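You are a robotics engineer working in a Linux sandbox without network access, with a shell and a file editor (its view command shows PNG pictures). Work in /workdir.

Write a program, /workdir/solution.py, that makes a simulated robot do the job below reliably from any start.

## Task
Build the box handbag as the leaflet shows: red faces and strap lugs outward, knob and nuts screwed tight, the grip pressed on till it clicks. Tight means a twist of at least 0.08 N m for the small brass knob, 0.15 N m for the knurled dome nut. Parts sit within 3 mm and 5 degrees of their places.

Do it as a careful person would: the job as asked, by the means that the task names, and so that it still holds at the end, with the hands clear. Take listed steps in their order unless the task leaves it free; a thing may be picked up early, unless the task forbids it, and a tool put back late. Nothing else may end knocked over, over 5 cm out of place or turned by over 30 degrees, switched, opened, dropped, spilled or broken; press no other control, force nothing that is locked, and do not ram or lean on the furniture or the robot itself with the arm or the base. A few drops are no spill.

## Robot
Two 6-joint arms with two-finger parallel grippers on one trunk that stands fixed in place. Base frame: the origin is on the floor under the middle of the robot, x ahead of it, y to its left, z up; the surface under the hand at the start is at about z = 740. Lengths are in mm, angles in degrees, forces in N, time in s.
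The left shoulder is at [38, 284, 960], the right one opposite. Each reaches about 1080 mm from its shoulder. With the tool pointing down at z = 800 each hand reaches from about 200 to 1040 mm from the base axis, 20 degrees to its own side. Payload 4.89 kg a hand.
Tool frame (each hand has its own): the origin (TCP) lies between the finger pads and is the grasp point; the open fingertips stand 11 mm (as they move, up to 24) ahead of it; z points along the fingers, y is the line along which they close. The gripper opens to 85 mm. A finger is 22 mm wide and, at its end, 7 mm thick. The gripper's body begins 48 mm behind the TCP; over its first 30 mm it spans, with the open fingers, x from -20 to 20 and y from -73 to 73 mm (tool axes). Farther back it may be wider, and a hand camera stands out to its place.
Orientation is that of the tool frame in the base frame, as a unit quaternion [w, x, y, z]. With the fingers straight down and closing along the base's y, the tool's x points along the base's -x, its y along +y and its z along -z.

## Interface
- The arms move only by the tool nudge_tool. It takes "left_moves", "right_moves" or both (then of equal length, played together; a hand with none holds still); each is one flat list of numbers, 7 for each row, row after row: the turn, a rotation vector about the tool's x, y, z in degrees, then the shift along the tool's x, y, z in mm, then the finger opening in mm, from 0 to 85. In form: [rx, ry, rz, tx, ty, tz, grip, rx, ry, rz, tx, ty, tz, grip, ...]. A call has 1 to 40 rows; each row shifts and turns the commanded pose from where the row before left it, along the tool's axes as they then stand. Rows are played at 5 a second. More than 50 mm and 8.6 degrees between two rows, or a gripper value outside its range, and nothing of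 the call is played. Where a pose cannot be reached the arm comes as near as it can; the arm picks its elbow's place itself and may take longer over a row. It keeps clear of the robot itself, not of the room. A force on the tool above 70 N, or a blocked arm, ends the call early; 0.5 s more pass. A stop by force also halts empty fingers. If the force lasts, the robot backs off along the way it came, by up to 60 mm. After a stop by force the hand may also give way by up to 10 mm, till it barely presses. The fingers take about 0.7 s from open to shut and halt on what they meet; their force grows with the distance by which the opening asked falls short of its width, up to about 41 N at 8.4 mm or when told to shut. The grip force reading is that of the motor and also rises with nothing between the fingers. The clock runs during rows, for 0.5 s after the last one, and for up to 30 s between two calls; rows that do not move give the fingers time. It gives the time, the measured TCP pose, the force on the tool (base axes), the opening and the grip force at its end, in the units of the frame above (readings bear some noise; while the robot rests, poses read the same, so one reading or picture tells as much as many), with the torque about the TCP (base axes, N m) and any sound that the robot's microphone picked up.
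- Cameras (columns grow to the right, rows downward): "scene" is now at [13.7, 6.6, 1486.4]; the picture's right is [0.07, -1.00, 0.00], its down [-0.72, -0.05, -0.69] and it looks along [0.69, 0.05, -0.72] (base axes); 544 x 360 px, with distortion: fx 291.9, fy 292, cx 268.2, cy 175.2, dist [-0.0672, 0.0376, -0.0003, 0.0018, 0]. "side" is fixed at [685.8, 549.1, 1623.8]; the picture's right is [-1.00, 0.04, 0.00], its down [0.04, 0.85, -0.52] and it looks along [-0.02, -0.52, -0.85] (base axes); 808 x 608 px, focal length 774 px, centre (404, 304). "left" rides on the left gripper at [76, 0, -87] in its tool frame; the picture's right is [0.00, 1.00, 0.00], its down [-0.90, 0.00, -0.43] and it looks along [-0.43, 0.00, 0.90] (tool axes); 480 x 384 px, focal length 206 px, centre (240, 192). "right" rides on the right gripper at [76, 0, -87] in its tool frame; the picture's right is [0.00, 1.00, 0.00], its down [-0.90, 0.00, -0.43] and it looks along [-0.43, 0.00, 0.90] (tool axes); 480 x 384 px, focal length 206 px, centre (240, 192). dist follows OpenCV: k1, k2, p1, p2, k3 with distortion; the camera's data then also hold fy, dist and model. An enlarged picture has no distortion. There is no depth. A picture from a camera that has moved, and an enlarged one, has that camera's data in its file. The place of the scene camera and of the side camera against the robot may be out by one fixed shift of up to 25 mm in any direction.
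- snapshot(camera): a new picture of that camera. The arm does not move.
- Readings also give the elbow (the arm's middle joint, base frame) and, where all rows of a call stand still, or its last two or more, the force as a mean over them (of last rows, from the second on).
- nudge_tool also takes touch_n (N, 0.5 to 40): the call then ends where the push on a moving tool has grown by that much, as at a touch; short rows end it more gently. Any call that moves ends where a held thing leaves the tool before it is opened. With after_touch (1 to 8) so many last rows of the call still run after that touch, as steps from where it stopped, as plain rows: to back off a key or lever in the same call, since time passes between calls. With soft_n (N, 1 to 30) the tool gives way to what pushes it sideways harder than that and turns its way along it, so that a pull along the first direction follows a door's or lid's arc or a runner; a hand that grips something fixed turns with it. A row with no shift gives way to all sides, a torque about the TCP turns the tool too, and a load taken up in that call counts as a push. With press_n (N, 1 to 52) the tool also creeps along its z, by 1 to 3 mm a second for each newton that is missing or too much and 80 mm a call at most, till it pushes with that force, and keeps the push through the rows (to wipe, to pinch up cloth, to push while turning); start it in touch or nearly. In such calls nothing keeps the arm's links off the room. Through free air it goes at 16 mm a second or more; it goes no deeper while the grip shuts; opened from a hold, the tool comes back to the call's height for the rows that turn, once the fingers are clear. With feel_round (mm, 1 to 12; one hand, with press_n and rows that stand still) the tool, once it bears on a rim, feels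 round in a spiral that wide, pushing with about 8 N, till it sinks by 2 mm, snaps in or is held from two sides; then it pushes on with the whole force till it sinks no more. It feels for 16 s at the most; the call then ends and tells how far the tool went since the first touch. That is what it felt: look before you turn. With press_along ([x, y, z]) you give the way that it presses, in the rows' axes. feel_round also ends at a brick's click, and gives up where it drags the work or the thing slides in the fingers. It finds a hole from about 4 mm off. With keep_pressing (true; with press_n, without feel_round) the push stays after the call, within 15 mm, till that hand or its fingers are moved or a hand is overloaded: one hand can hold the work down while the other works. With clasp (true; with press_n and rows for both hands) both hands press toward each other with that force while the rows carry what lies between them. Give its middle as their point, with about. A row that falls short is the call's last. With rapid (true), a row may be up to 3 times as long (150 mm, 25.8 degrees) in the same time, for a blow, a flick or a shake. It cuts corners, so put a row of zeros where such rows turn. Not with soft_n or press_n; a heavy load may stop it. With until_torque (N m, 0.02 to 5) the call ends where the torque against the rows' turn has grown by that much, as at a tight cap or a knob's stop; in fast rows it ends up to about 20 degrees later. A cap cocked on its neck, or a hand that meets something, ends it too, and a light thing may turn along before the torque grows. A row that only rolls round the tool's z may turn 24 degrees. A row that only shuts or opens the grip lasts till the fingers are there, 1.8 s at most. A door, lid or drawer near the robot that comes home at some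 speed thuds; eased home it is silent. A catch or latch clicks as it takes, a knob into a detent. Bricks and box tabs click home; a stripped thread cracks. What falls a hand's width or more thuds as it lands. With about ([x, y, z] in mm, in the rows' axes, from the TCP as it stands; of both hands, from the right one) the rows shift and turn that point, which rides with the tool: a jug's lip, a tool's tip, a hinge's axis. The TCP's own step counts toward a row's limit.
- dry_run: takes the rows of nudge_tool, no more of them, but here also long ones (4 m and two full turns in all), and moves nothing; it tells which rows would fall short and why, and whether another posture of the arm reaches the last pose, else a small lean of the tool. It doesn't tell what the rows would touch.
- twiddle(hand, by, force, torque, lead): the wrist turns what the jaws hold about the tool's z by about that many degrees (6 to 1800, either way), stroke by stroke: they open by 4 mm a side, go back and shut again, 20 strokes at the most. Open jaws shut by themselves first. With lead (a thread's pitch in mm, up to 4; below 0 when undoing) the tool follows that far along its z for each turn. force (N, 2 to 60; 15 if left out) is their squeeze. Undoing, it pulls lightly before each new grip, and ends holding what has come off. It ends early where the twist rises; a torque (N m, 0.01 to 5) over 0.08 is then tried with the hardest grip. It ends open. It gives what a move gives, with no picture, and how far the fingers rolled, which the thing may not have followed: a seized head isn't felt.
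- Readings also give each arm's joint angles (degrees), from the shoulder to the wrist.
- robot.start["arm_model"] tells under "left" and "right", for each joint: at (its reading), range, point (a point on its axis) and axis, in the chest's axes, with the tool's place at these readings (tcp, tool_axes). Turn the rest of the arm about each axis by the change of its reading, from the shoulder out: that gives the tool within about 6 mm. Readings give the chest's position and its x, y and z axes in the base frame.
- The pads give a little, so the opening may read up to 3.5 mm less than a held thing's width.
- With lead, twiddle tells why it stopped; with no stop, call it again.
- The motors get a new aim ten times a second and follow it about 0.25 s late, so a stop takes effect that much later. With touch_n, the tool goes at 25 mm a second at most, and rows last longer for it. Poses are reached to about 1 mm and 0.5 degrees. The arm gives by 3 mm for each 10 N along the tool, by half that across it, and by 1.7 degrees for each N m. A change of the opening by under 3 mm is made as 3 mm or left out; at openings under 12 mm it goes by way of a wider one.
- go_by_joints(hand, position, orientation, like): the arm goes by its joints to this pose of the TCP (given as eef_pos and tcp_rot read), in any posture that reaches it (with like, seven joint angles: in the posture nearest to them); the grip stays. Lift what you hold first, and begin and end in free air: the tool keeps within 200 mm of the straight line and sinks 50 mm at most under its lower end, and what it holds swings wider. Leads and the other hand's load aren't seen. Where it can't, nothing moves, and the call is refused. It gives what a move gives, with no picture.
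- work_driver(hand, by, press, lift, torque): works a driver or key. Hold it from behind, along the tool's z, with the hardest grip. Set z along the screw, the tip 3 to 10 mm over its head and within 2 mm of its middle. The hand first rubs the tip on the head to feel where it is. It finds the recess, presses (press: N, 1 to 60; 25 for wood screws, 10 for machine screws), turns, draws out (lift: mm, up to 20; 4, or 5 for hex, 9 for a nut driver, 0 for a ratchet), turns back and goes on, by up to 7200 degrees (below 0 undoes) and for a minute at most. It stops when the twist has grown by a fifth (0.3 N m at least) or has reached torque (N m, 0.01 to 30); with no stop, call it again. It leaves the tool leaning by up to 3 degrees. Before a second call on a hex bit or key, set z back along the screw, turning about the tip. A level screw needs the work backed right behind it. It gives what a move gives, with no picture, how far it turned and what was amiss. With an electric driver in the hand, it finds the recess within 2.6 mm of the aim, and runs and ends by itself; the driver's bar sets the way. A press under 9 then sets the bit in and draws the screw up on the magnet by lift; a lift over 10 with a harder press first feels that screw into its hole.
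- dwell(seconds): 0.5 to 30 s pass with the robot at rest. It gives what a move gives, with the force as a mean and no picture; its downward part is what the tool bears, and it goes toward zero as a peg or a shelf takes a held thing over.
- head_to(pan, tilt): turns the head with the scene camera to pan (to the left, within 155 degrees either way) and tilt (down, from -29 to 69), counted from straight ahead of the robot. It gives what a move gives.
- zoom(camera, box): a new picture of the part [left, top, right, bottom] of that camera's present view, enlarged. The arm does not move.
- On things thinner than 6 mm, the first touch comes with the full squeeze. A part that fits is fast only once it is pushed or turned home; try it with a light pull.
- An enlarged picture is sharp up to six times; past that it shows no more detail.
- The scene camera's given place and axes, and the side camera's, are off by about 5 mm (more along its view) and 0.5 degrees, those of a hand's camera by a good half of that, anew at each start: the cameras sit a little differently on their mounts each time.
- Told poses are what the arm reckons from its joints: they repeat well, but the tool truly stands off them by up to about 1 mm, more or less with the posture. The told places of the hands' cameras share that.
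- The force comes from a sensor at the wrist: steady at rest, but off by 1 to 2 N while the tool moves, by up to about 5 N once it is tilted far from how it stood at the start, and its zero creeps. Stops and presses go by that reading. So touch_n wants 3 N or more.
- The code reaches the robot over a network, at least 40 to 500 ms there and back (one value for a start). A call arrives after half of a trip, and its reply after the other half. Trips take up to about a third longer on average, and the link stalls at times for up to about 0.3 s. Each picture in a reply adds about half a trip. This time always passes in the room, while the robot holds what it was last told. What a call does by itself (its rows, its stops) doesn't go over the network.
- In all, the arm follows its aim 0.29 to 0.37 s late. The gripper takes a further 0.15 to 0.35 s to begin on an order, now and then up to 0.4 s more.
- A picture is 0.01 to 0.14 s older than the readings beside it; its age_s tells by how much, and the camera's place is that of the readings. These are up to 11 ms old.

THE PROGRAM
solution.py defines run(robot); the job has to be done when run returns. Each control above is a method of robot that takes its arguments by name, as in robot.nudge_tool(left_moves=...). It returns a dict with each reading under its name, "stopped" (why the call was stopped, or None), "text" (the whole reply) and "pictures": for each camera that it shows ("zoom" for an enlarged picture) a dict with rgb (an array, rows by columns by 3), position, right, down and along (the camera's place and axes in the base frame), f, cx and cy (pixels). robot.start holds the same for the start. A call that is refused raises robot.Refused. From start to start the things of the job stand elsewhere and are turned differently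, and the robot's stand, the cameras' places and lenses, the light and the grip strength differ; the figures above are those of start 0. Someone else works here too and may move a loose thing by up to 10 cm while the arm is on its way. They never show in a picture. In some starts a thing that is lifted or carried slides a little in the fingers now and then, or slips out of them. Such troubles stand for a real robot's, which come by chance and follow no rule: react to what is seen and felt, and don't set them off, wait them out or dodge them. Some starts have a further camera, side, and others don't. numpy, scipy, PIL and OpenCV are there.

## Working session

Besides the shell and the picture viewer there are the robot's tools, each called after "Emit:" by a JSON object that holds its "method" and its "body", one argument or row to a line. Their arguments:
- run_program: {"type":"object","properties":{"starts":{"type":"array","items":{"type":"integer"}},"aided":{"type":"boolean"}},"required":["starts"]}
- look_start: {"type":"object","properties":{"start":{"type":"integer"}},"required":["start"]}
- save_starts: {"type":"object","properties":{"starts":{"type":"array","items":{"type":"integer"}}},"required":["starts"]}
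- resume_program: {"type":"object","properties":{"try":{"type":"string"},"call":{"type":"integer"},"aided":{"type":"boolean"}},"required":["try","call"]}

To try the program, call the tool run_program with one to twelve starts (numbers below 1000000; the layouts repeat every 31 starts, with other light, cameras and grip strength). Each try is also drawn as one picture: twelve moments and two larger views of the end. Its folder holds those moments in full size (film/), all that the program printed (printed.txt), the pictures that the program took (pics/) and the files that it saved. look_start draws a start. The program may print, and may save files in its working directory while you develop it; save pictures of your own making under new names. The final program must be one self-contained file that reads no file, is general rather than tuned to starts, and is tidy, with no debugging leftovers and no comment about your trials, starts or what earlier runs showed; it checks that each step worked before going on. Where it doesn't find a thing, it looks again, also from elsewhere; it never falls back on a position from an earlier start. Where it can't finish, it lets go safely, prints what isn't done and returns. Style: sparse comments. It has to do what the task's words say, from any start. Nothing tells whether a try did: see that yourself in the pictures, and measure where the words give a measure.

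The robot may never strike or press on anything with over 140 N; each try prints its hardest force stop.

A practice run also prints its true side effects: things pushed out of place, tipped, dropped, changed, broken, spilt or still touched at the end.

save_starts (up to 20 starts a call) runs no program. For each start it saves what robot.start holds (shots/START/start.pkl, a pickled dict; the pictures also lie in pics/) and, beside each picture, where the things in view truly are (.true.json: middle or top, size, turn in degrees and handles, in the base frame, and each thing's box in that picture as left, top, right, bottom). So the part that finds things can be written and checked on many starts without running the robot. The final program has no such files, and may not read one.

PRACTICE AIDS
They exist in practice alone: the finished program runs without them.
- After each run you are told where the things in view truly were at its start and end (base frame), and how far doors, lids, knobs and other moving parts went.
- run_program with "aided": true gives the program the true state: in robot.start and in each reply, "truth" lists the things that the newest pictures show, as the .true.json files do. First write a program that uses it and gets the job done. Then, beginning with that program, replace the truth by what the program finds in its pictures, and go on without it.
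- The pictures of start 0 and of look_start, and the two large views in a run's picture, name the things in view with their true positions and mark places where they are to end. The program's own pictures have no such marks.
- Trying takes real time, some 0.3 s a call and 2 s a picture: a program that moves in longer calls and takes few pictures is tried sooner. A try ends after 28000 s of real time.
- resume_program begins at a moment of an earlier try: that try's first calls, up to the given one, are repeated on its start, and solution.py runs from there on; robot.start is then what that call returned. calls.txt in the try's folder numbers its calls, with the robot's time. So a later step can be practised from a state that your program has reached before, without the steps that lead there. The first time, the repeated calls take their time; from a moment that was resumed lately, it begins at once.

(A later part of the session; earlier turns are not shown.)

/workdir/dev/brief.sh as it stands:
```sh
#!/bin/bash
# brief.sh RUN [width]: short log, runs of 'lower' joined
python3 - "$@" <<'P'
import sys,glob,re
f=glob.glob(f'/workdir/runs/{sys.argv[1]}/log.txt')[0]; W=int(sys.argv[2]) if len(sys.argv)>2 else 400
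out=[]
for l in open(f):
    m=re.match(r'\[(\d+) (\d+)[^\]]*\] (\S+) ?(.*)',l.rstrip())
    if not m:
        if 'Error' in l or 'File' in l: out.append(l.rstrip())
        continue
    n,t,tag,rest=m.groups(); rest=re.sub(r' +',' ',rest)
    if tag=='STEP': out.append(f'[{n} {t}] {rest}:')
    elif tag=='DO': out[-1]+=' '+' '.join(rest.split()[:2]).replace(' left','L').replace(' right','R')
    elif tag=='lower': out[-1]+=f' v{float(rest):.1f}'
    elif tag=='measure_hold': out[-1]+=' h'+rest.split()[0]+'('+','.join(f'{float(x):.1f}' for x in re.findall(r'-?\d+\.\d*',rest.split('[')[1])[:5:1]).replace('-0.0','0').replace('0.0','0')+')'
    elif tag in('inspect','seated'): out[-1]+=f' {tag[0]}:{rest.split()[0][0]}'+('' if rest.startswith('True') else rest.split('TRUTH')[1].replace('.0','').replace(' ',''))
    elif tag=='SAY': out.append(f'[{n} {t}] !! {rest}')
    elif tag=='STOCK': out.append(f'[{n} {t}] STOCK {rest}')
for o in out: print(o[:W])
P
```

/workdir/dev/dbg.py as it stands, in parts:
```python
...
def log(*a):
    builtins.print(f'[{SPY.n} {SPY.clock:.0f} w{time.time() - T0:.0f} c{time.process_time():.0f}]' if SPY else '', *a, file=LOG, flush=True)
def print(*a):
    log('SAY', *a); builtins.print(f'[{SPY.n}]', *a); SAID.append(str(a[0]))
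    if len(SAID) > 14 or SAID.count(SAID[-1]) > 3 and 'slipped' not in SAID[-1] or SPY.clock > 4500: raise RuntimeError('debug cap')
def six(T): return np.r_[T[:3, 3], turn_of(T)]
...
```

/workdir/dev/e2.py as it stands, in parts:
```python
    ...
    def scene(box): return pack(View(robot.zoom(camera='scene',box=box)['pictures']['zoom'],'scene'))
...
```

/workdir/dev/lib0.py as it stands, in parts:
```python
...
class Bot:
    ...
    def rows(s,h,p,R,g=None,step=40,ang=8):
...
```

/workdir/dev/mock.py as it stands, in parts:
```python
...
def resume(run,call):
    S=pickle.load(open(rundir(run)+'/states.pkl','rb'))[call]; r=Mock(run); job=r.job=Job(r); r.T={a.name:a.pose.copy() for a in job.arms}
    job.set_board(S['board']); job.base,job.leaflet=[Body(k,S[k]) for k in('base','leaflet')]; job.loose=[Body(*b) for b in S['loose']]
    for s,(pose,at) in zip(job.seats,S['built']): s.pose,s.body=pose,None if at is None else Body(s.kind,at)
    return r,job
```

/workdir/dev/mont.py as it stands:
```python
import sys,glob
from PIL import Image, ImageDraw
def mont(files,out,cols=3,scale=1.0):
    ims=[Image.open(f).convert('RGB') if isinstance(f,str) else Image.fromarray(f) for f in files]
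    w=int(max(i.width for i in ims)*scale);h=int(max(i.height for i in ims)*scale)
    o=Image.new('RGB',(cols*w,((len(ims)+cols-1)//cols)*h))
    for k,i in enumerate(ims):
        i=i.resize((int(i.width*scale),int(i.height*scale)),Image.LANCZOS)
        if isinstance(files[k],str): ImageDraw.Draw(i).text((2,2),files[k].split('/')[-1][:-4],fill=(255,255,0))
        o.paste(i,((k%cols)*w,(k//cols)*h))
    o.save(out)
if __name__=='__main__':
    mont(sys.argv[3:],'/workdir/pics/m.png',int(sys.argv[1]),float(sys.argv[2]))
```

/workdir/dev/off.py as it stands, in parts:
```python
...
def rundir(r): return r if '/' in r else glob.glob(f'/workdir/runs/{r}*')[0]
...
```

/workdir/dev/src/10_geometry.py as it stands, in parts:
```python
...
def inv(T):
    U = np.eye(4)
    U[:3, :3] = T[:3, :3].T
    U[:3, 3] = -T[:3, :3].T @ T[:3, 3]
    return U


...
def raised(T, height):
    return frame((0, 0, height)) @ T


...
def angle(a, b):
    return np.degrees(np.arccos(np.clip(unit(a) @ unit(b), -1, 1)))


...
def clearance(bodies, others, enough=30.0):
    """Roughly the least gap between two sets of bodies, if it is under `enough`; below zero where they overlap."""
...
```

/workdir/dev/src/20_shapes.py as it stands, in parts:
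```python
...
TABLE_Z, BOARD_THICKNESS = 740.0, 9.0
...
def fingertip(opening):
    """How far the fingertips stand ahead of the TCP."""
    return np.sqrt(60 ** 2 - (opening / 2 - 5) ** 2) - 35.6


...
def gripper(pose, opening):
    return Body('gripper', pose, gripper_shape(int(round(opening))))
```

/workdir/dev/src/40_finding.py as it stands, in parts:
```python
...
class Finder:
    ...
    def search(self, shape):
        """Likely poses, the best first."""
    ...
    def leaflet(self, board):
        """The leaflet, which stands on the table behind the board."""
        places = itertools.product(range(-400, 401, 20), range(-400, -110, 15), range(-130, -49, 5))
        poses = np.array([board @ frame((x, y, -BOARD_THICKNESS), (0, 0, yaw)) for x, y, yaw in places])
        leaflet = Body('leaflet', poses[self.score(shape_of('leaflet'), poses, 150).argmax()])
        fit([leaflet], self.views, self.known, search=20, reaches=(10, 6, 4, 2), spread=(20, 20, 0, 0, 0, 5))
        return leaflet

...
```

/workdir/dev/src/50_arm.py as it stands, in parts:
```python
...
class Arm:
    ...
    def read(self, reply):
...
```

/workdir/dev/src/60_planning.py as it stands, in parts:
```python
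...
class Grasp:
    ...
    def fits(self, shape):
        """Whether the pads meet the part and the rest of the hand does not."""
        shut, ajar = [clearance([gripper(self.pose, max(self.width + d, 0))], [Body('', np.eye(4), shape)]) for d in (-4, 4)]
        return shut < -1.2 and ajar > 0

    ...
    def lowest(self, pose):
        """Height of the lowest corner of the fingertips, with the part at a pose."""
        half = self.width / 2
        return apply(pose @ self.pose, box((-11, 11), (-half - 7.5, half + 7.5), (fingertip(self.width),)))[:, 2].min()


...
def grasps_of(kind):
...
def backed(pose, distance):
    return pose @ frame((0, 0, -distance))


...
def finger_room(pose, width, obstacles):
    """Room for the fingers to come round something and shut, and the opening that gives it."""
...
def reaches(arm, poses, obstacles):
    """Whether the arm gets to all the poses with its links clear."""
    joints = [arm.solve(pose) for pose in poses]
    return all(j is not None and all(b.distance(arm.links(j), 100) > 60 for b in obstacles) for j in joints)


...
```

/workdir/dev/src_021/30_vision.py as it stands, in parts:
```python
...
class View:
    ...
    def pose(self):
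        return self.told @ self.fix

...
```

```bash
cd /workdir; for s in 1 2 6; do echo "== $s"; dev/brief.sh 022_start$s 230 | grep -v STOCK; tail -1 runs/022_start$s/log.txt | cut -c1-40; done
```

```text
== 1
[78 112] end: takeL i:T h0.78(-0.9,-0.5,-0.2,-0.6,0.1) mountL h0.7(-0.9,-0.4,-0.2,-0.5,0.1) v116.6 v0.1 s:T
[105 202] end: takeL i:T h0.74(-1.4,-0.4,0.3,-0.7,0.1) mountL h0.75(-1.4,-0.4,0.3,-0.2,0.1) v116.7 v116.1 v116.6 v116.8 v116.7 v105.5 v105.6 v105.8 h0.73(-1.5,-0.4,0.3,0.2,0.1) v116.1 v116.6 v116.6 v116.5 v0.2 s:T
[161 318] divider: takeL i:T h0.93(-0.1,-0.3,0.4,0,0) mountL h0.6(0,-1.3,0.4,0,0) v77.0 v2.4 s:T
[190 372] badge: takeL i:T h0.85(-1.5,-0.5,0.3,0,0) mountL h0.65(-1.9,-1.8,0.3,0,0) v77.0 v77.0 v77.0 h0.65(-0.7,-1.6,0.3,0,0) v77.0 v77.0 v77.0 h0.69(-0.7,-1.3,0.3,0,0) v77.0 v77.0 v77.0 h0.73(-0.7,-0.9,0.3,0,0) v77.0 v77.0 v77.0
[260 510] !! the badge did not go in put_downL
[265 525] survey:
[303 567] badge: takeL i:T h0.82(-0.5,-0.5,-0.3,0,-0.2) mountL h0.62(0.2,-2.1,-0.3,0,-0.2) v77.0 v77.0 v77.0 h0.74(0.2,-1.9,-0.3,0,-0.2) v77.0 v77.0 v-0.1 s:T
[350 664] pocket: takeL i:T h0.86(-0.7,-0.1,0.1,0,0) mountL h0.91(-1.3,-0.2,0.1,0,0) v0.1 s:T
[376 712] rim: takeR i:T h0.82(0.5,-0.1,0.5,0.3,0) mountR h0.56(0.9,0.8,3.4,0.8,0.5) v-2.1 s:T
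[402 763] top: takeR i:T h0.83(0.1,-0.2,0.5,0,0) mountR h0.65(0.3,-0.2,0.5,0,0) v-1.5 s:T
[427 811] knob: takeR i:T h0.7(-0.7,-0.2,0,0,0.1) mountR h0.69(-0.6,-0.2,0,0,0.1) v3.8 s:T
[476 1031] lug: takeL i:T h0.81(-1.7,-0.3,-0.1,0,0.2) mountL h0.64(-1.7,-0.3,-0.1,0,0.2) v26.4 v-0.4 s:T
[504 1082] lug: takeR i:T h0.8(0.5,-0.2,-0.2,0,0) mountR h0.66(0.5,0.1,-0.2,0,0) v-0.1 s:T
[530 1130] collar: takeL i:T h0.81(-0.9,-0.2,0.7,0,0.2) mountL h0.83(-0.9,-0.3,0.7,0,0.2) v-0.1 s:T
[558 1182] collar: takeL i:T h0.81(-1.8,-0.2,0,0,-0.3) mountL h0.77(-1.8,-0.2,0,0,-0.3) v-0.1 s:T
[583 1230] handle: takeR i:T h0.73(0.8,-0.4,0.1,0,-0.1) mountR h0.56(1.2,-0.9,0.1,0,-0.1) v12.3 v12.4 v12.6 v12.8 v12.8 v12.8 v12.5 v12.5 h0.56(1.2,-0.9,0.1,0,-0.1) v1.6 s:T
[631 1326] nut: takeR i:T h0.78(-0.5,-0.2,0,0,0.1) mountR h0.77(-0.5,-0.2,0,0,0.1) v5.5 s:T
[722 1636] nut: takeR i:T
[731 1658] !! the fingers missed the nut
[731 1658] survey:
[770 1703] nut: takeR
[774 1715] !! the nut is not where it was
[774 1715] survey:
[813 1761] nut: takeR i:T h0.76(-1.0,-0.2,0,0,-0.2) mountR h0.76(-1.0,-0.2,0,0,-0.2) v6.2 s:T
[901 2076] grip: takeR i:T h0.87(-0.1,-0.2,0.2,0,-0.2) mountR h0.72(-0.5,-0.2,0.2,0,-0.2) v1.9 s:T
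[927 2134] !! The handbag is built.
[927 2134 w4595 c234] SAY The handbag is
== 2
[81 118] end: takeL i:T h0.79(0.6,-0.1,0.2,-0.3,-0.1) mountL h0.75(0.7,-0.1,0.2,-0.3,-0.1) v105.1 v-0.1 s:T
[109 206] end: takeL i:T h0.75(-0.1,-0.3,0.4,-0.5,-0.1) mountL h0.72(0.1,-0.2,0.4,-0.5,-0.1) v-0.6 s:T
[134 256] divider: takeL i:T h0.93(0.1,-0.2,-0.1,0,0) mountL h0.86(-0.1,0.1,-0.1,0,0) v0.1 s:T
[160 304] badge: takeL i:T h0.85(1.0,-0.2,0,0,-0.2) mountL h0.79(0.4,-0.5,0,0,-0.2) v-0.1 s:T
[187 355] pocket: takeL i:T h0.85(0.2,0,0.7,0,-0.1) mountL h0.88(0,0,0.7,0,-0.1) v-0.1 s:T
[213 402] rim: takeR i:T h0.88(-0.1,0.1,0.4,-0.4,0.1) put_downR
[229 447] rim: takeL i:T h0.9(-0.1,-0.2,0.1,-0.1,0) mountL h0.88(0.1,-0.1,0.1,-0.1,0) v-0.1 s:T
[256 501] top: takeR i:T h0.89(0,0.1,0.3,0,0.1) mountR h0.81(0.3,0.1,0.3,0,0.1) v-1.2 s:T
[282 554] knob: takeL i:T h0.75(0.2,-0.1,-0.8,0,0) mountL h0.67(0.3,-0.1,-0.8,0,0) v5.0 s:T
[332 780] lug: takeL i:T
[342 803] !! the fingers missed the lug
[342 803] survey:
[380 844] lug: takeL i:T h0.84(-0.4,0.1,0.3,0,0) mountL h0.79(-0.2,-0.1,0.3,0,0) v-0.3 s:T
[406 894] lug: takeR i:T h0.82(-0.2,0.2,0.5,0,-0.1) mountR h0.82(-0.2,0.2,0.5,0,-0.1) v-0.4 s:T
[433 943] collar: takeL i:T h0.8(-0.6,-0.1,0.3,0,0.1) mountL h0.84(-0.6,-0.1,0.3,0,0.1) v-0.1 s:T
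[459 990] collar: takeR i:T h0.85(-0.3,0.1,0.2,0,0) mountR h0.82(-0.3,0.1,0.2,0,0) v0.0 s:T
[485 1037] handle: takeR i:T h0.79(-0.1,0,0.1,0,0.2) mountR h0.75(0,0.4,0.1,0,0.2) v-0.0 s:T
[508 1080] nut: takeL i:T h0.69(0.7,-0.1,0.1,0,-0.1) mountL h0.67(0.6,-0.2,0.1,0,-0.1) v8.4 s:T
[597 1389] nut: takeR i:T h0.79(0,0.1,0.5,0,-0.1) mountR h0.77(0,0.1,0.5,0,-0.1) v7.2 s:T
[686 1696] grip: takeL i:T h0.86(-0.6,-0.1,-1.0,0,0) mountL h0.85(-0.2,-0.1,-1.0,0,0) v2.0 s:T
[716 1762] !! The handbag is built.
[716 1762 w4216 c214] SAY The handbag is
== 6
[78 112] end: takeL i:T h0.83(-0.6,0.6,0.2,0.4,0.1) mountL h0.81(-0.5,0.5,0.2,0.2,0.1) v-0.1 s:T
[104 199] end: takeL i:T h0.78(-0.1,0.6,0.1,0.6,0) mountL h0.81(-0.1,0.6,0.1,0.4,0) v105.5 v105.7 v105.5 v105.6 v105.6 v-0.1 s:T
[140 276] divider: takeL i:T h0.86(0.7,0.3,-0.5,0,0.2) mountL h0.74(-0.3,0.9,-0.5,0,0.2) v-0.2 s:T
[166 324] badge: takeL i:T h0.77(1.1,0.2,-0.4,0,0) mountL h0.8(0.8,0,-0.4,0,0) v-0.1 s:T
[192 373] pocket: takeL i:T h0.68(0.2,0.5,0.5,0,-0.1) mountL h0.9(-0.5,0.5,0.5,0,-0.1) v-0.1 s:T
[218 421] rim: takeR i:T h0.84(0.5,0,1.1,0.1,0.1) mountR
[229 449] !! the rim slipped out of the fingers
[229 449] survey:
[268 494] rim: takeR i:T h0.88(0.4,-0.1,-0.1,0,-0.1) mountR h0.79(0.9,-0.8,-0.1,-0.6,-0.1) v23.4 v23.7 v22.8 v23.4 v23.5 v0.0 s:T
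[303 578] top: takeR i:T h0.87(0.1,-0.1,0.3,0,0.1) mountR h0.74(0,-0.1,2.8,0,1.1) v-0.8 s:T
[326 626] knob: takeR i:T h0.71(-0.2,-0.1,0,0,0.1) mountR h0.68(-0.2,-0.1,0,0,0.1) v3.9 s:T
[375 843] lug: takeR i:T h0.83(0.2,-0.1,-0.6,0,0) mountR h0.85(0.2,-0.1,-0.6,0,0) v-0.1 s:T
[400 887] lug: takeR i:T h0.8(-0.4,-0.1,0.5,0,0.1) mountR h0.76(-0.4,-0.1,0.5,0,0.1) v-0.6 s:F[([621,0,857],89,0),([619,-198,857],-91,7)]
[425 931] !! the lug does not sit in its place
[425 931] survey:
[464 978] lug: takeR i:T
[473 1003] !! the fingers missed the lug
[473 1003] survey:
[512 1047] lug:
[512 1047] collar: takeR i:T h0.79(0.1,-0.1,0.2,0,-0.1) put_downR
[526 1091] collar: takeR i:T h0.77(0.2,-0.1,0,0,0) mountR
[536 1108] !! the collar slipped out of the fingers
[536 1108] survey:
[575 1154] collar: takeL i:T h0.81(-0.3,0.3,0,0,-0.2) mountL h0.76(-0.3,0.3,0,0,-0.2) v-0.1 s:T
[600 1210] collar: takeR i:T h0.84(0.3,-0.1,0.3,0,-0.2) mountR h0.83(0.3,-0.1,0.3,0,-0.2) v-0.1 s:T
[626 1258] handle: takeR i:T h0.68(0.5,0,0,0,-0.1) mountR h0.77(1.2,-0.2,3.8,-0.1,-0.4) v-1.3 s:T
[649 1306] nut: takeL i:T h0.79(-0.1,0.4,0.1,0,-0.1) put_downL
[664 1348] nut: takeL i:T h0.79(-0.2,0.3,-0.1,0,-0.1) mountL h0.83(-0.2,0.3,-0.1,0,-0.1) v5.8 s:T
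[752 1647] nut: takeR i:T h0.76(0.2,-0.1,-0.1,0,-0.3) mountR h0.78(0.1,0,-0.1,0,-0.3) v7.1 s:T
[841 1958] grip: takeR i:T h0.85(0.7,-0.1,-0.3,0,-0.1) mountR h0.83(0.7,-0.1,-0.3,0,-0.1) v1.8 s:T
[867 2011] !! The handbag is built.
[867 2011 w4455 c249] SAY The handbag is
```

```bash
cd /workdir; for s in 8 10 13 16 18; do echo "== $s"; dev/brief.sh 022_start$s 190 | grep -v -e STOCK -e "survey:$" | sed 's/ i:T//; s/ s:T//; s/(\([^,]*\),\([^,]*\),\([^,]*\),[^)]*)/(\1,\2,\3)/g'; done
```

```text
== 8
[81 109] end: takeL h0.75(0.2,0,0.5) mountL h0.74(0.2,0,0.5) v7.3 v7.1 v7.2 v7.1 v7.2 v7.0 v7.1 v7.2 h0.81(0.8,0.1,6.5) v1.1
[137 233] end: takeL h0.73(0.2,0.2,0.2) mountL h0.71(0.3,0.3,0.2) v0.1
[162 285] divider: takeL h0.68(1.4,0.2,-0.3) mountL h0.76(0.1,0.9,-0.3) v0.2
[188 330] badge: takeL h0.92(0.6,0,0.5) mountL h0.87(0.5,0.2,4.5) v1.0
[214 376] pocket: takeL h0.82(1.4,0.1,-0.1) mountL h0.84(0.7,0.2,-0.1) v0.4
[240 420] rim: takeR h0.77(0.2,-0.3,0.2)
[250 441] !! the rim slipped out of the fingers
[289 483] rim: takeR h0.84(-0.6,0.3,0.6) mountR h0.74(-0.6,0.5,0.6) v1.4
[314 543] top: takeR
[323 562] !! the fingers missed the top
[362 602] top: takeR
[366 618] !! the top is not where it was
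[405 660] top: takeR h0.87(0.3,0.1,0) mountR h0.86(0.3,0,0) v-1.5
[428 721] knob: takeL h0.0(0.4,0,-0.3) put_downL
[443 758] knob: takeL h0.67(0.8,-0.1,0.4) mountL h0.68(0.8,-0.1,0.4) v5.4
[492 967] lug: takeL h0.84(0.1,0,0.3) mountL h0.76(0.1,0.1,0.3) v1.4
[517 1007] lug: takeR h0.74(-0.9,0.2,0.6) mountR h0.73(-0.8,0.5,0.6)
[534 1040] !! the lug slipped out of the fingers
[573 1081] lug: takeR
[582 1110] !! the fingers missed the lug
[621 1151] lug: takeR
[630 1175] !! the fingers missed the lug
[669 1216] lug: takeL h0.83(0.5,0.2,-0.2) mountL h0.74(0.5,0.5,-0.2) v0.5
[694 1261] collar: takeL h0.82(-0.5,0.1,0.5) mountL h0.81(-0.6,0.1,0.5) v-0.1
[719 1302] collar: takeR h0.83(0,0,0.3) mountR h0.79(0,0,0.3) v-0.1
[745 1348] handle: takeR h0.76(0,0,0) mountR h0.74(0,-0.3,0) v-0.2
[768 1393] nut: takeL h0.75(0.4,0.1,0.7) mountL h0.72(0.4,0.1,0.7) v5.8
[857 1690] nut: takeR h0.68(0.5,-0.1,0.2)
[868 1713] !! the nut slipped out of the fingers
[907 1753] nut: takeR h0.72(0.5,-0.1,0.8) mountR h0.73(0.5,0,0.8) v7.9
[995 2050] grip: takeL h0.86(0.2,0.1,-0.2) mountL h0.84(0.3,0.1,-0.2) v1.9
[1022 2109] !! The handbag is built.
== 10
[81 91] end: takeL h0.72(-1.1,-0.7,0.4) mountL h0.75(-1.1,-0.7,0.4) v105.2 v105.3 v-0.3
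[110 167] end: takeL h0.84(-2.2,-0.4,-0.3) mountL h0.71(-2.1,-0.3,-0.3) v116.8 v116.7 v116.7 v105.7 v0.2
[143 226] divider: takeL h0.9(0,-0.5,-0.3) mountL h0.89(-0.4,-0.6,3.5) v1.2
[169 266] badge: takeL h0.83(0,-0.8,-0.4) mountL h0.74(0,-0.7,-0.4) v0.1
[195 307] pocket: takeL h0.81(-0.8,-0.4,-0.4) mountL h0.89(-1.1,-0.4,-0.4) v0.4
[221 347] rim: takeR h0.87(0.5,0.1,0.2) mountR h0.71(0.4,-0.8,0.2) v0.4
[247 393] top: takeR h0.81(-0.1,0.1,0.2) mountR h0.77(0,0.1,0.2) v-1.3
[272 434] knob: takeL
[284 461] !! the fingers missed the knob
[322 490] knob: takeL h0.73(0,-0.5,0) mountL h0.63(0.1,-0.6,0) v4.5
[371 708] lug: takeL h0.83(-1.7,-0.5,0.1) mountL h0.81(-1.7,-0.6,0.1) v26.2 v25.4 v26.2 v-0.3
[402 754] lug: takeR h0.76(-0.3,0,0.1) mountR
[413 776] !! the lug slipped out of the fingers
[452 809] lug: takeR h0.82(-0.2,0.2,0.2) put_downR
[466 848] lug: takeR h0.84(-0.1,0.1,-0.3) mountR h0.81(-0.1,0.1,-0.3) v0.4
[491 888] collar: takeL h0.32(-0.9,0.5,0) put_downL
[502 918] !! the collar slipped out of the fingers
[540 947] collar: takeL
[549 970] !! the fingers missed the collar
[587 1000] collar: takeL h0.73(-0.4,-0.5,-0.2) put_downL
[601 1035] collar: takeL i:F[([426,-94,754]),([490,239,754])]
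[605 1045] collar: takeL h0.82(-2.4,-0.5,0.6) mountL h0.85(-2.4,-0.6,0.6) v20.7 v21.4 v22.4 v21.1 v22.4 v21.0 v22.4 v-0.1
[644 1107] collar: takeR h0.82(-0.5,0.1,0) mountR h0.81(-0.5,0.1,0) v-0.4
[670 1146] handle: takeR h0.74(-0.4,0.1,-0.1) mountR h0.78(-0.1,0,-0.1) v-0.0
[693 1183] nut: takeL h0.83(-0.5,-0.5,-0.8) mountL h0.84(-0.5,-0.5,-0.8) v6.8
[785 1475] nut: takeL h0.82(-0.5,-0.6,-0.4) mountL h0.78(-0.5,-0.6,-0.4) v8.6 s:F[([621,89,882]),([675,-87,758])]
[933 1972] !! the nut does not sit in its place
[971 2003] nut: takeR h0.8(-0.1,0,-0.4) put_downR
[986 2055] nut: takeR i:F[([621,89,882]),([609,-210,758])]
[990 2065] nut: takeR h0.76(-0.6,0.2,0) mountR h0.7(-0.6,0.1,0) v5.6
[1078 2343] grip: takeR h0.83(0.5,0.2,-0.2) mountR h0.8(0.3,0.2,-0.2) v3.8
[1105 2390] !! The handbag is built.
== 13
[78 102] end: takeL h0.8(-0.3,-0.7,-0.4) mountL h0.77(-0.2,-0.7,-0.4) v105.4 v105.6 v105.1 v105.5 v105.5 v105.4 v105.4 v105.6 h0.77(-0.2,-0.6,-0.4) v-0.2
[126 224] end: takeL h0.78(-0.1,-0.7,-0.4) mountL h0.76(-0.3,-0.6,-0.4) v-0.2
[151 267] divider: takeL h0.87(1.4,-0.5,0.4) mountL h0.69(1.1,0.6,0.4) v77.0 v77.0 v-0.1
[183 323] badge: takeL h0.79(0.4,-0.7,0) mountL h0.83(0,-0.1,0) v0.1
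[209 368] pocket: takeL h0.79(0.6,-0.2,0.4) mountL h0.81(0.1,-0.1,0.4) v-0.1
[235 411] rim: takeR h0.88(0.4,-0.3,0.6) mountR h0.83(0.4,-0.2,0.6) v22.4 v-0.1
[264 466] top: takeR
[274 487] !! the fingers missed the top
[313 527] top: takeR h0.86(-0.5,-0.1,0.4) mountR h0.88(-0.5,-0.2,0.4) v-1.5
[338 593] knob: takeR h0.85(-0.2,-0.2,0.4) put_downR
[352 627] knob: takeL h0.68(0.1,-0.4,0.2) mountL h0.63(0,-0.5,0.2) v4.0
[402 843] lug: takeL h0.81(0,-0.5,-0.3) mountL h0.78(0,-0.4,-0.3) v15.4 v15.4 v15.4 v15.5 v15.5 v15.5 v15.6 v-0.1
[442 910] lug: takeR h0.8(-0.1,-0.2,-0.2) mountR h0.8(-0.1,-0.1,-0.2) v15.3 v-0.1
[471 959] collar: takeL h0.84(0.2,-0.4,0.6) put_downL
[486 993] collar: takeL i:F[([642,-113,754]),([610,200,754])]
[490 1003] collar: takeL h0.81(-0.1,-0.5,0.9) mountL h0.82(-0.1,-0.5,0.9) v-0.3
[515 1044] collar: takeR h0.8(-0.3,-0.1,0.8) mountR h0.81(-0.3,-0.1,0.8) v-0.3
[541 1087] handle: takeR h0.73(0.1,-0.3,0.4) mountR h0.74(0.4,-0.1,0.4) v1.4
[564 1129] nut: takeL h0.69(0.5,-0.2,0) put_downL
[581 1180] nut: takeL i:F[([639,50,758]),([582,-59,758])]
[585 1187] nut: takeL h0.73(1.1,-0.5,-0.2) put_downL
[599 1218] nut: takeL i:F[([640,49,759]),([582,-59,758])]
[603 1226] nut: takeL h0.73(-0.1,-0.5,0.5) put_downL
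[617 1254] nut: takeL i:F[([640,49,758]),([582,-59,758])]
[621 1261] nut: takeL h0.79(-1.2,-0.4,-0.2) mountL h0.73(-1.3,-0.4,-0.2) v5.9
[709 1550] nut: takeR h0.76(-0.3,-0.2,-0.1) mountR h0.77(-0.3,-0.2,-0.1) v7.5
[798 1847] grip: takeL h0.88(-0.1,-0.5,0.4) mountL h0.81(0.4,-0.5,0.4) v1.9
[827 1912] !! The handbag is built.
== 16
[78 122] end: takeL h0.83(-1.8,-0.5,-0.3) mountL
[88 181] !! the end slipped out of the fingers
[126 227] end: takeL h0.81(-0.9,-0.3,-0.5) mountL h0.76(-0.8,-0.4,-0.5) v105.6 v-0.1
[153 308] end: takeL h0.69(-1.9,-0.5,0.5) put_downL
[167 351] end: takeL h0.67(-0.8,-0.6,-0.1) put_downL
[181 385] end: takeL h0.73(0.2,-0.7,0.2) mountL h0.78(0.1,-0.6,0.2) v105.4 v105.5 v105.4 v105.6 v105.4 v105.3 v0.1
[220 465] divider: takeL h0.76(-0.1,-0.6,0.1) mountL h0.73(-0.7,-0.1,0.1) v-0.0
[246 517] badge: takeL h0.82(-0.1,-0.9,0.4) mountL h0.84(-0.3,-0.6,0.4) v-0.3
[273 571] pocket: takeL h0.89(-0.4,-0.3,0.1) mountL h0.89(-1.0,-0.5,0.1) v-0.3
[299 622] rim:
[299 622] !! found no way to take the rim
[337 700] rim:
[337 700] !! found no way to take the rim
[375 779] rim:
[375 779] !! found no way to take the rim
[413 859] rim:
[413 859] !! found no way to take the rim
  File "solution.py", line 1861, in build
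  File "solution.py", line 1961, in g
  File "solution.py", line 1831, in advance
  File "solution.py", line 1998, in run
  File "solution.py", line 1877, in run
  File "solution.py", line 1865, in build
  File "solution.py", line 1914, in print
    if len(SAID) > 14 or SAID.count(SAID[-1]) > 3 and 'slipped' not in SAID[-1] or SPY.clock > 4500: raise RuntimeError('debug cap')
RuntimeError: debug cap
== 18
[81 95] end: takeR h0.72(-0.3,0.5,0) mountR h0.78(-0.5,0.5,0) v105.5 v-0.0
[108 170] end: takeL h0.8(-0.7,0.3,0.1) mountL h0.71(-0.7,0.3,0.1) v-0.2
[137 222] divider: takeL h0.95(1.2,0.2,0.2) mountL h0.54(1.2,0.4,0.2) v0.2
[163 264] badge: takeL h0.87(-0.3,-0.1,-0.2) mountL h0.7(-0.3,-1.1,-0.2) v0.1
[189 305] pocket: takeL h0.93(0.1,0.5,-0.4) mountL h0.86(0.2,0.2,-0.4) v4.7
[215 344] rim: takeR h0.93(-0.1,0.2,-0.2) mountR h0.76(0,-1.0,-0.2) v14.3 v16.3 v17.2 v0.1
[250 404] top: takeR h0.84(0.3,0.3,0.2) mountR h0.68(0.5,0.3,0.2) v-1.5
[273 443] knob: takeR h0.65(-0.7,0.3,0) put_downR
[287 471] knob: takeR h0.71(-0.3,0.4,0.2) mountR h0.71(-0.2,0.4,0.2) v3.7
[336 675] lug: takeL h0.84(0.6,0.2,0.2) mountL h0.68(0.6,0.2,0.2) v-0.1
[362 716] lug: takeR h0.81(-1.0,0.2,0) mountR h0.7(-1.0,0.3,0) v-0.2
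[388 756] collar: takeL h0.85(0.6,0.2,0.2) mountL h0.84(0.6,0.2,0.2) v0.2
[414 799] collar: takeR h0.8(-0.5,0.3,-0.2) mountR h0.83(-0.5,0.3,-0.2) v-0.2
[441 841] handle: takeR h0.79(-0.1,0.3,0.2) mountR
[451 861] !! the handle slipped out of the fingers
[490 895] handle:
[490 895] !! found no way to take the handle
[528 942] handle:
[528 942] !! found no way to take the handle
[566 980] handle:
[566 980] !! found no way to take the handle
[604 1017] handle:
[604 1017] !! found no way to take the handle
  File "solution.py", line 1861, in build
  File "solution.py", line 1961, in g
  File "solution.py", line 1831, in advance
  File "solution.py", line 1998, in run
  File "solution.py", line 1877, in run
  File "solution.py", line 1865, in build
  File "solution.py", line 1914, in print
    if len(SAID) > 14 or SAID.count(SAID[-1]) > 3 and 'slipped' not in SAID[-1] or SPY.clock > 4500: raise RuntimeError('debug cap')
RuntimeError: debug cap
```

```bash
cd /workdir; cat dev/opt.py; python3 - <<'P'
import sys; sys.path.insert(0,'dev')
from mont import mont
import cv2,glob
ims=[]
for s in (4,5,16,18):
    f=sorted(glob.glob(f'runs/022_start{s}/film/11*'))[0]
    ims.append(cv2.imread(f)[...,::-1].copy()); print(ims[-1].shape)
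mont(ims,'pics/m.png',2,1.0)
P
```

```text
exec(open('/workdir/dev/off.py').read())
import time
src=open('/workdir/dev/dbg.py').read()
exec(src[src.index('NAMES ='):src.index('def save')])
class R: pass
def mkjob(s):
    r=R(); r.start=pickle.load(open(f'/workdir/shots/{s}/start.pkl','rb'))
    T={}
    for f in glob.glob(f'/workdir/shots/{s}/pics/*.true.json'):
        d=json.load(open(f)); d=d if isinstance(d,list) else d['things']
        for t in d: T[(t['name'],tuple(t['centre']))]=t
    T=list(T.values())
    job=Job(r)
    d = [t['centre'] for t in T if t['name'] == 'cream divider'][0]
    B = frame((d[0] - 25, d[1] - 250, 749), (0, 0, 90))
    job.board, job.base = Body('board', B), Body('base', B)
    job.leaflet = Body('leaflet', frame((d[0] - 25 + 205, d[1] - 280, 740)))
    job.loose = [from_truth(t) for t in T if t['name'] in NAMES]
    return job,T
class Fake:
    def __init__(self,start): self.start=start
def execute(job,steps,seat,out):
    for st in steps:
        n=st.func.__name__;a=st.args
        if n=='take': part=a[1];out.append(f'{a[0].name[0]}{angle((part.pose@a[2].pose)[:3,2],-Z):.0f}')
        if n=='hand_over': out.append('H')
        if n=='put_down': part.pose=a[1];out.append('P:'+part.kind)
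        if n=='mount': seat.pose=a[2];job.loose.remove(part);seat.body=part.at(job.place_of(seat))
def fill(job,seat):
    out=[];t=time.time()
    for _ in range(5):
        parts=sorted((p for p in job.loose if p.kind==seat.kind),key=lambda p:gap(p.pose,job.place_of(seat))[0])
        plans=itertools.chain((job.plan(p,seat,job.things(p)) for p in parts if not job.burdens(p)),(job.clear_way(p,seat) for p in parts))
        steps=next(filter(None,plans),None)
        if not steps: out.append('FAIL'+str([(p.middle-job.base.pose[:3,3]).round() for p in parts]));break
        execute(job,steps,seat,out)
        if seat.body: break
    if not seat.body: seat.body=Body(seat.kind,job.place_of(seat))
    return out,time.time()-t
def one(s):
    job,T=mkjob(s); res=[]
    for seat in job.seats:
        out,t=fill(job,seat)
        if len(out)>1 or 'FAIL' in out[0] or t>4: res.append(f'{seat.kind}[{" ".join(out)} {t:.0f}s]')
    return s,*res
if __name__=='__main__':
    from multiprocessing import Pool
    for r in Pool(2).imap(one,range(20)): print(*r)
(400, 640, 3)
(400, 640, 3)
(400, 640, 3)
(400, 640, 3)
```

View /workdir/pics/m.png

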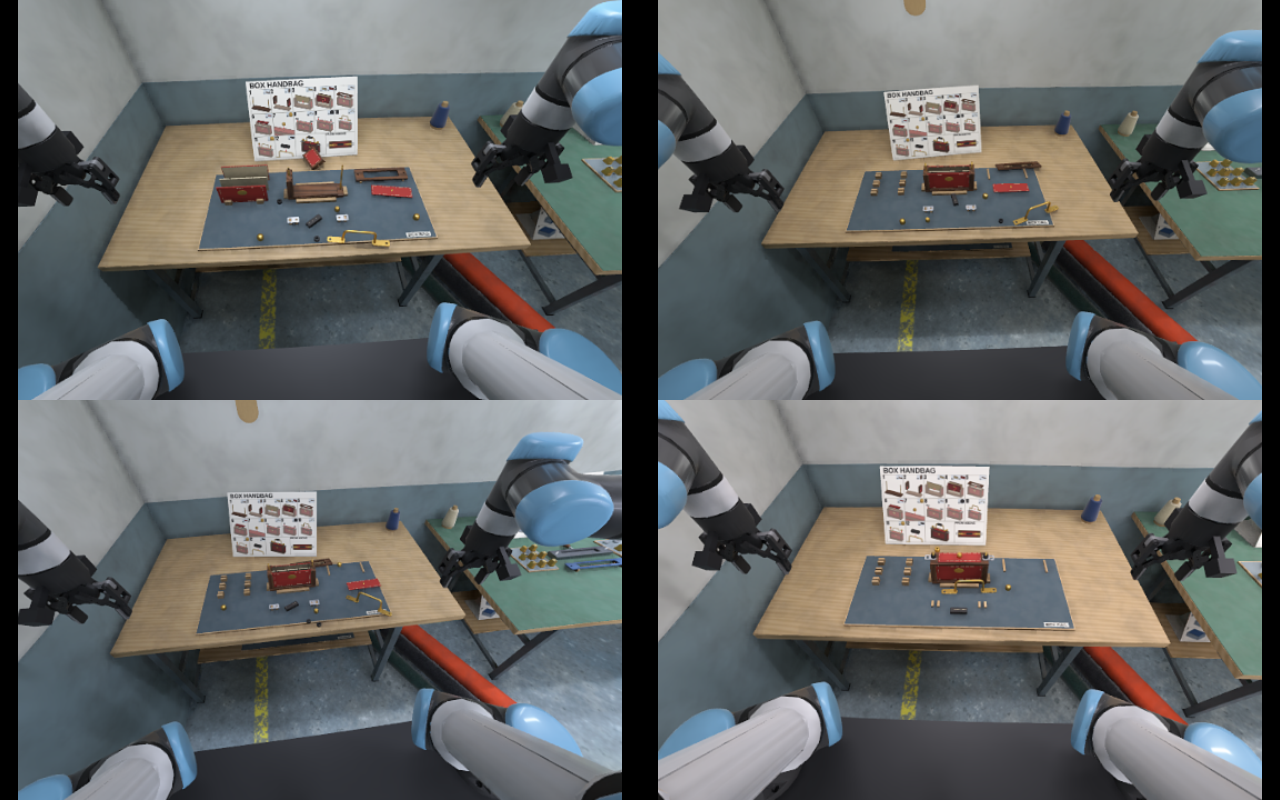

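```bash
cd /workdir; export OMP_NUM_THREADS=1 OPENBLAS_NUM_THREADS=1; cat > dev/why.py <<'P'
exec(open('/workdir/dev/mock.py').read())
import time,collections
def last(run,k=-1):
    return resume(run,sorted(pickle.load(open(rundir(run)+'/states.pkl','rb')))[k])[1]
def why(job,part,show=8):
    things=job.things(part); C=collections.Counter(); rows=[]
    for g in grasps_of(part.kind):
        tool=part.pose@g.pose
        if not(tool[2,2]<-0.64 and abs(tool[2,1])<0.42): C['dir']+=1; continue
        if g.lowest(part.pose)<=TABLE_Z+0.9: C['low']+=1; continue
        if not g.fits(part.shape): C['fits']+=1; continue
        sp,op=finger_room(tool,g.width,things)
        gaps={b.kind:round(min(clearance([gripper(backed(tool,d),w)],[b]) for d,w in((0,g.width),(0,min(85,g.width+6)),(25,min(85,g.width+6)),(60,min(85,g.width+6)))),1) for b in things}
        r=[reaches(a,(tool,backed(tool,65),raised(tool,40)),things) for a in job.arms]
        C['room' if sp<=1 else 'reach' if not any(r) else 'ok']+=1
        rows.append((min(gaps.values())+100*any(r),g.width,(g.pose[:3,3]+g.toward*fingertip(g.width)).round(1),g.toward.round(2),round(angle(tool[:3,2],-Z)),round(sp,1),r,{k:v for k,v in gaps.items() if v<3}))
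    print(part.kind,six(inv(job.board.pose)@part.pose),'mid',part.middle,dict(C))
    for r in sorted(rows,key=lambda r:-r[0])[:show]: print('  ',*r[1:])
if __name__=='__main__':
  for run in sys.argv[1:]:
    job=last(run); seat=next(s for s in job.seats if not s.body)
    print(run,'leaflet',six(inv(job.board.pose)@job.leaflet.pose))
    why(job,[p for p in job.loose if p.kind==seat.kind][0])
P
python3 dev/why.py 022_start4 022_start5 022_start16 022_start18 2>&1 | sed 's/np.float64//g; s/np.True_/T/g' | cut -c1-200; for s in 4 5 16 18; do python3 - <<P
import json,glob
for f in glob.glob('/workdir/shots/$s/pics/*side.true.json')+glob.glob('/workdir/shots/$s/pics/*scene.true.json'):
    d=json.load(open(f)); d=d if isinstance(d,list) else d['things']
    print($s,[(t['name'][-4:],t['centre'],t['yaw'],t['tilt']) for t in d if t['tilt']>3]); break
P
done
```

```text
022_start4 leaflet [  23.07 -202.13   -9.      0.     -0.    -87.73]
end [ -18.56 -129.24   15.25   88.73  -28.23   65.68] mid [836.66 -52.22 766.85] {'dir': 672}
022_start5 leaflet [  49.72 -221.28   -9.      0.     -0.    -83.48]
rim [-308.97 -117.12    2.77   19.89   -0.06    4.04] mid [ 888.5  -308.91  755.53] {'dir': 906, 'low': 254, 'reach': 40}
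   58 [70.  0.  5.] [ 0.  0. -1.] 20 24.2 [False, False] {}
   58 [70.  0.  5.] [ 0.  0. -1.] 20 24.2 [False, False] {}
   58 [45.  0.  5.] [ 0.  0. -1.] 20 22.5 [False, False] {}
   58 [45.  0.  5.] [ 0.  0. -1.] 20 22.5 [False, False] {}
   58 [20.  0.  5.] [ 0.  0. -1.] 20 20.9 [False, False] {}
   58 [20.  0.  5.] [ 0.  0. -1.] 20 20.9 [False, False] {}
   58 [-0.  0.  5.] [ 0.  0. -1.] 20 19.6 [False, False] {}
   58 [-0.  0.  5.] [ 0.  0. -1.] 20 19.6 [False, False] {}
022_start16 leaflet [  77.28 -225.54   -9.     -0.      0.    -97.79]
rim [ -96.77 -124.86   -0.68   11.5    -0.46    6.3 ] mid [896.17 -96.94 752.24] {'dir': 906, 'low': 224, 'reach': 66, 'room': 2, 'ok': 2}
   58 [70.5  0.   4.9] [-0.5   0.   -0.87] 31 9.9 [True, False] {'table': (2.0)}
   58 [70.5  0.   4.9] [-0.5   0.   -0.87] 31 9.9 [True, False] {'table': (2.0)}
   58 [70.  0.  5.] [ 0.  0. -1.] 12 30.0 [False, False] {}
   58 [70.  0.  5.] [ 0.  0. -1.] 12 30.0 [False, False] {}
   58 [45.  0.  5.] [ 0.  0. -1.] 12 29.6 [False, False] {}
   58 [45.  0.  5.] [ 0.  0. -1.] 12 29.6 [False, False] {}
   58 [20.  0.  5.] [ 0.  0. -1.] 12 24.1 [False, False] {}
   58 [20.  0.  5.] [ 0.  0. -1.] 12 24.1 [False, False] {}
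022_start18 leaflet [ 103.16 -199.12   -9.      0.     -0.    -90.12]
handle [ -35.49   58.11    0.     -0.      0.   -176.28] mid [612.49 -35.12 779.1 ] {'dir': 362, 'room': 70}
   7.8 [-18.9   0.   44.7] [ 0.26  0.   -0.97] 15 -99.0 [True, True] {'badge': (-5.4), 'rim': (-14.0), 'top': (-9.5), 'knob': (-0.7)}
   7.8 [-18.9   0.   44.7] [ 0.26  0.   -0.97] 15 -99.0 [True, True] {'badge': (-5.4), 'rim': (-14.0), 'top': (-9.5), 'knob': (-0.7)}
   7.8 [-22.    0.   44.3] [ 0.  0. -1.] 0 -99.0 [True, True] {'badge': (-5.4), 'rim': (-14.1), 'top': (-9.5), 'knob': (-0.6)}
   7.8 [-22.    0.   44.3] [ 0.  0. -1.] 0 -99.0 [True, True] {'badge': (-5.4), 'rim': (-14.1), 'top': (-9.5), 'knob': (-0.6)}
   7.8 [-12.    0.   44.3] [ 0.  0. -1.] 0 -99.0 [True, True] {'badge': (-5.8), 'rim': (-14.5), 'top': (-9.9), 'knob': (-0.5)}
   7.8 [-12.    0.   44.3] [ 0.  0. -1.] 0 -99.0 [True, True] {'badge': (-5.8), 'rim': (-14.5), 'top': (-9.9), 'knob': (-0.5)}
   7.8 [-8.9  0.  44.7] [ 0.26  0.   -0.97] 15 -99.0 [True, True] {'badge': (-5.9), 'rim': (-14.6), 'top': (-9.9), 'knob': (-1.6)}
   7.8 [-8.9  0.  44.7] [ 0.26  0.   -0.97] 15 -99.0 [True, True] {'badge': (-5.9), 'rim': (-14.6), 'top': (-9.9), 'knob': (-1.6)}
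4 [(' end', [837.0, -52.0, 766.0], 120.0, 87)]
5 [(' rim', [889.0, -309.0, 755.0], 94.0, 20)]
16 [(' end', [950.0, 254.0, 750.0], -83.0, 90), (' rim', [896.0, -97.0, 752.0], -83.0, 12)]
18 [(' nut', [824.0, 93.0, 749.0], -17.0, 180)]
```

```bash
cd /workdir; cat dev/opt2.py; for s in 1 6 10; do echo == $s; awk '/STEP/{k=$NF} /seated [TF]/ && k=="lug"{print}' runs/022_start$s/log.txt | cut -c1-140; done; python3 - <<'P'
import re,glob
for f in sorted(glob.glob('/workdir/runs/022_start*/log.txt')):
    L=open(f).read().split('\n'); out=[]
    for i,l in enumerate(L):
        if "'press_n': 3}" in l:
            z=lambda l: float(re.search(r'\[[-\d.]+, [-\d.]+, ([\d.]+)\] F',l).group(1))
            left=float(L[i-1].split()[-1]); z0=z(L[i-2]); out.append(f'{left:.1f}>{left+z(l)-z0:.1f}>{left+z(L[i+1])-z0:.1f}')
    print(f.split('/')[-2],*out)
P
```

```text
exec(open('/workdir/dev/opt.py').read().split("if __name__")[0])
UPS={'end':[X,-X,Y,-Z],'divider':[Y],'badge':[Y,-Y],'rim':[Y],'top':[unit(np.array([0,.3,-1])),unit(np.array([.1,0,-1])),Y],'lug':[Z],'handle':[unit(np.array([0,1,-.1]))],'grip':[Y,-Z],'collar':[Y],'knob':[Y,-Z],'nut':[Y,-Z,unit(np.array([0,1,-.6]))]}
def case(a):
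    kind,up,s=a;rng=np.random.default_rng(s+len(kind)*100)
    job,T=mkjob(s)
    for seat in job.seats:
        if seat.kind==kind: break
        p=next((p for p in job.loose if p.kind==seat.kind),None)
        if p: job.loose.remove(p)
        seat.body=Body(seat.kind,job.place_of(seat))
    parts=[p for p in job.loose if p.kind==kind]
    for p in parts[1:]: job.loose.remove(p)
    part=parts[0]
    ly=tipped(np.eye(4),up,Z,(0,0,0))@frame(-part.shape.middle);ly=raised(ly,-apply(ly,part.shape.corners)[:,2].min())
    while True:
        part.pose=job.board.pose@frame((rng.uniform(-300,300),rng.uniform(-80,170),0),(0,0,rng.uniform(0,360)))@ly
        if clearance([part],[Body('fittings',job.board.pose)]+job.things(part,job.board,job.table))>12: break
    at=apply(inv(job.board.pose),part.middle).round()
    out,t=fill(job,seat)
    return kind,up.round(1),s,at[:2],' '.join(out),round(t)
if __name__=='__main__':
    from multiprocessing import Pool
    kinds=sys.argv[1:] or UPS
    for r in Pool(2).imap(case,[(k,u,s) for k in kinds for u in UPS[k] for s in (0,6,12)]): print(*r,flush=True)
== 1
[504 1082 w2300 c184] seated True TRUTH [([620.0, 49.0, 857.0], 90.0, 0), ([500.0, -131.0, 759.0], -90.0, 0)]
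[530 1130 w2369 c188] seated True TRUTH [([620.0, 49.0, 857.0], 90.0, 0), ([620.0, -147.0, 857.0], -90.0, 0)]
== 6
[400 887 w2096 c185] seated True TRUTH [([621.0, 0.0, 857.0], 89.0, 0), ([500.0, -181.0, 759.0], -90.0, 0)]
[425 931 w2162 c189] seated False TRUTH [([621.0, 0.0, 857.0], 89.0, 0), ([619.0, -198.0, 857.0], -91.0, 7)]
== 10
[402 754 w1986 c189] seated True TRUTH [([621.0, 99.0, 857.0], 90.0, 0), ([500.0, -81.0, 759.0], -90.0, 0)]
[491 888 w2163 c204] seated True TRUTH [([621.0, 99.0, 857.0], 90.0, 0), ([620.0, -98.0, 857.0], -90.0, 0)]
022_start1 3.8>3.0>2.6 5.5>4.4>4.1 6.2>4.8>4.4
022_start10 4.5>10.3>10.2 6.8>6.0>5.6 8.6>8.7>8.6 5.6>4.9>4.8
022_start13 4.0>3.4>2.9 5.9>4.8>4.5 7.5>6.5>6.2
022_start16
022_start18 3.7>2.7>2.4
022_start2 5.0>4.0>3.7 8.4>7.3>7.2 7.2>5.5>5.3
022_start4
022_start5
022_start6 3.9>3.3>2.6 5.8>4.8>4.5 7.1>5.8>5.6
022_start8 5.4>4.6>4.2 5.8>4.5>4.4 7.9>6.6>6.1
```

```bash
cd /workdir; for s in 1 2 6 8 10 13; do echo == $s; grep -B5 "fingers missed" runs/022_start$s/log.txt | grep -E "inspect [TF]|touch_n|nudge . 3 .* w" | sed 's/ w[0-9]* c[0-9]*//; s/T \[[^]]*\]//; s/the force on the tool changed.*//' | cut -c1-150; done
```

```text
== 1
[727 1649]   nudge r 3  [444.4, -218.0, 806.7] F [-0.2, 0.2, 0.2]  w 36.4 j -95.3 
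[728 1652]   nudge r 8 {'touch_n': 5} [443.9, -217.8, 776.8] F [-0.3, -0.1, 0.1]  w 36.4 j -95.2 
[729 1654]   nudge r 3  [445.0, -217.8, 776.9] F [0.1, -0.6, -0.3]  w 10.5 j -95.3 
[730 1656]   nudge r 3  [443.8, -217.8, 777.0] F [0.3, -0.6, -0.1]  w 36.4 j -95.2 
== 2
[338 795]   nudge l 9 {'touch_n': 5} [499.7, 73.3, 782.5] F [-0.7, 0.3, 0.0]  w 38.4 j 114.3 
[339 797]   nudge l 3  [499.9, 73.3, 784.7] F [-2.3, 0.6, 5.9]  w 12.4 j 114.4 
[340 799]   nudge l 3  [499.9, 73.3, 784.8] F [-1.1, 0.4, 0.0]  w 38.4 j 114.4 
[342 803]   nudge l 3  [499.6, 74.4, 834.9] F [-1.1, 0.3, -0.3]  w 38.4 j 114.3 
== 6
[469 993]   nudge r 3  [615.6, -197.9, 911.2] F [1.2, 0.1, -0.3]  w 37.6 j 97.1 
[470 996]   nudge r 9 {'touch_n': 5} [617.5, -194.0, 881.2] F [0.7, 0.3, -0.3]  w 37.6 j 97.5 
[471 998]   nudge r 3  [617.9, -194.2, 884.0] F [0.8, 0.4, 0.0]  w 11.6 j 97.5 stopped in row 3 (right hand): the held thing left the tool; the comman
[472 1001]   nudge r 3  [618.0, -194.2, 884.0] F [0.8, 0.4, -0.7]  w 37.6 j 97.5 
== 8
[319 554]   nudge r 3  [699.4, -200.3, 806.5] F [0.4, 0.4, -0.4]  w 62.0 j 97.4 
[320 556]   nudge r 8 {'touch_n': 5} [699.6, -200.2, 776.8] F [0.1, 0.0, 1.0]  w 62.0 j 97.8 
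[321 558]   nudge r 3  [699.6, -200.2, 776.8] F [0.2, 0.2, 0.8]  w 36.0 j 97.8 
[322 560]   nudge r 3  [699.6, -200.2, 776.8] F [0.0, 0.3, 1.1]  w 62.0 j 97.8 
[578 1101]   nudge r 3  [708.2, -57.3, 923.6] F [1.1, 0.3, 0.9]  w 37.7 j 116.2 
[579 1104]   nudge r 9 {'touch_n': 5} [713.5, -48.0, 895.2] F [0.4, -0.4, 1.1]  w 37.7 j 116.8 
[580 1106]   nudge r 3  [713.5, -48.5, 896.9] F [0.6, -0.6, 2.0]  w 12.0 j 116.8 stopped in row 3 (right hand): the held thing left the tool; the comm
[581 1108]   nudge r 3  [713.5, -48.5, 896.9] F [1.1, -0.1, 0.8]  w 37.9 j 116.8 
[626 1166]   nudge r 3  [705.4, -56.6, 922.7] F [0.9, 0.1, 0.9]  w 37.7 j 116.5 
[627 1169]   nudge r 9 {'touch_n': 5} [712.2, -47.9, 894.9] F [1.0, -0.1, 1.5]  w 37.7 j 117.1 
[628 1171]   nudge r 3  [711.8, -48.1, 895.2] F [0.8, 0.0, 1.0]  w 13.6 j 117.1 
[629 1173]   nudge r 3  [711.8, -48.1, 895.2] F [1.3, 0.1, 0.8]  w 37.9 j 117.1 
== 10
[280 453]   nudge l 9 {'touch_n': 5} [547.7, 67.1, 783.9] F [0.2, 0.6, 0.2]  w 34.0 j 37.9 
[281 455]   nudge l 3  [548.1, 67.6, 788.9] F [-2.8, 3.9, 10.9]  w 8.9 j 38.0 
[282 458]   nudge l 3  [547.9, 67.5, 789.4] F [-0.4, 1.1, -0.4]  w 34.0 j 38.0 
[284 461]   nudge l 3  [548.0, 67.6, 839.6] F [-0.2, 0.6, -0.9]  w 34.0 j 38.0 
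[545 963]   nudge l 3  [500.6, 197.7, 797.2] F [1.3, -0.9, 0.8]  w 33.5 j -32.3 
[546 965]   nudge l 8 {'touch_n': 5} [492.9, 217.5, 775.8] F [1.1, -0.4, 0.7]  w 33.5 j -33.6 
[547 967]   nudge l 3  [492.9, 217.5, 775.8] F [1.1, -0.4, 0.5]  w 7.6 j -33.6 
[548 969]   nudge l 3  [492.9, 217.5, 775.8] F [1.1, -0.6, 0.5]  w 33.5 j -33.6 
== 13
[270 479]   nudge r 8 {'touch_n': 5} [749.6, -200.6, 778.6] F [-0.3, -0.2, 3.6]  w 61.9 j 96.8 
[271 481]   nudge r 3  [749.4, -200.4, 783.0] F [-3.2, -1.2, 12.9]  w 37.1 j 96.8 
[272 483]   nudge r 3  [750.0, -200.4, 782.8] F [-0.2, 0.0, -0.5]  w 62.3 j 96.7 
[274 487]   nudge r 3  [750.1, -200.2, 832.0] F [0.3, 0.1, -1.3]  w 62.3 j 96.7 
```

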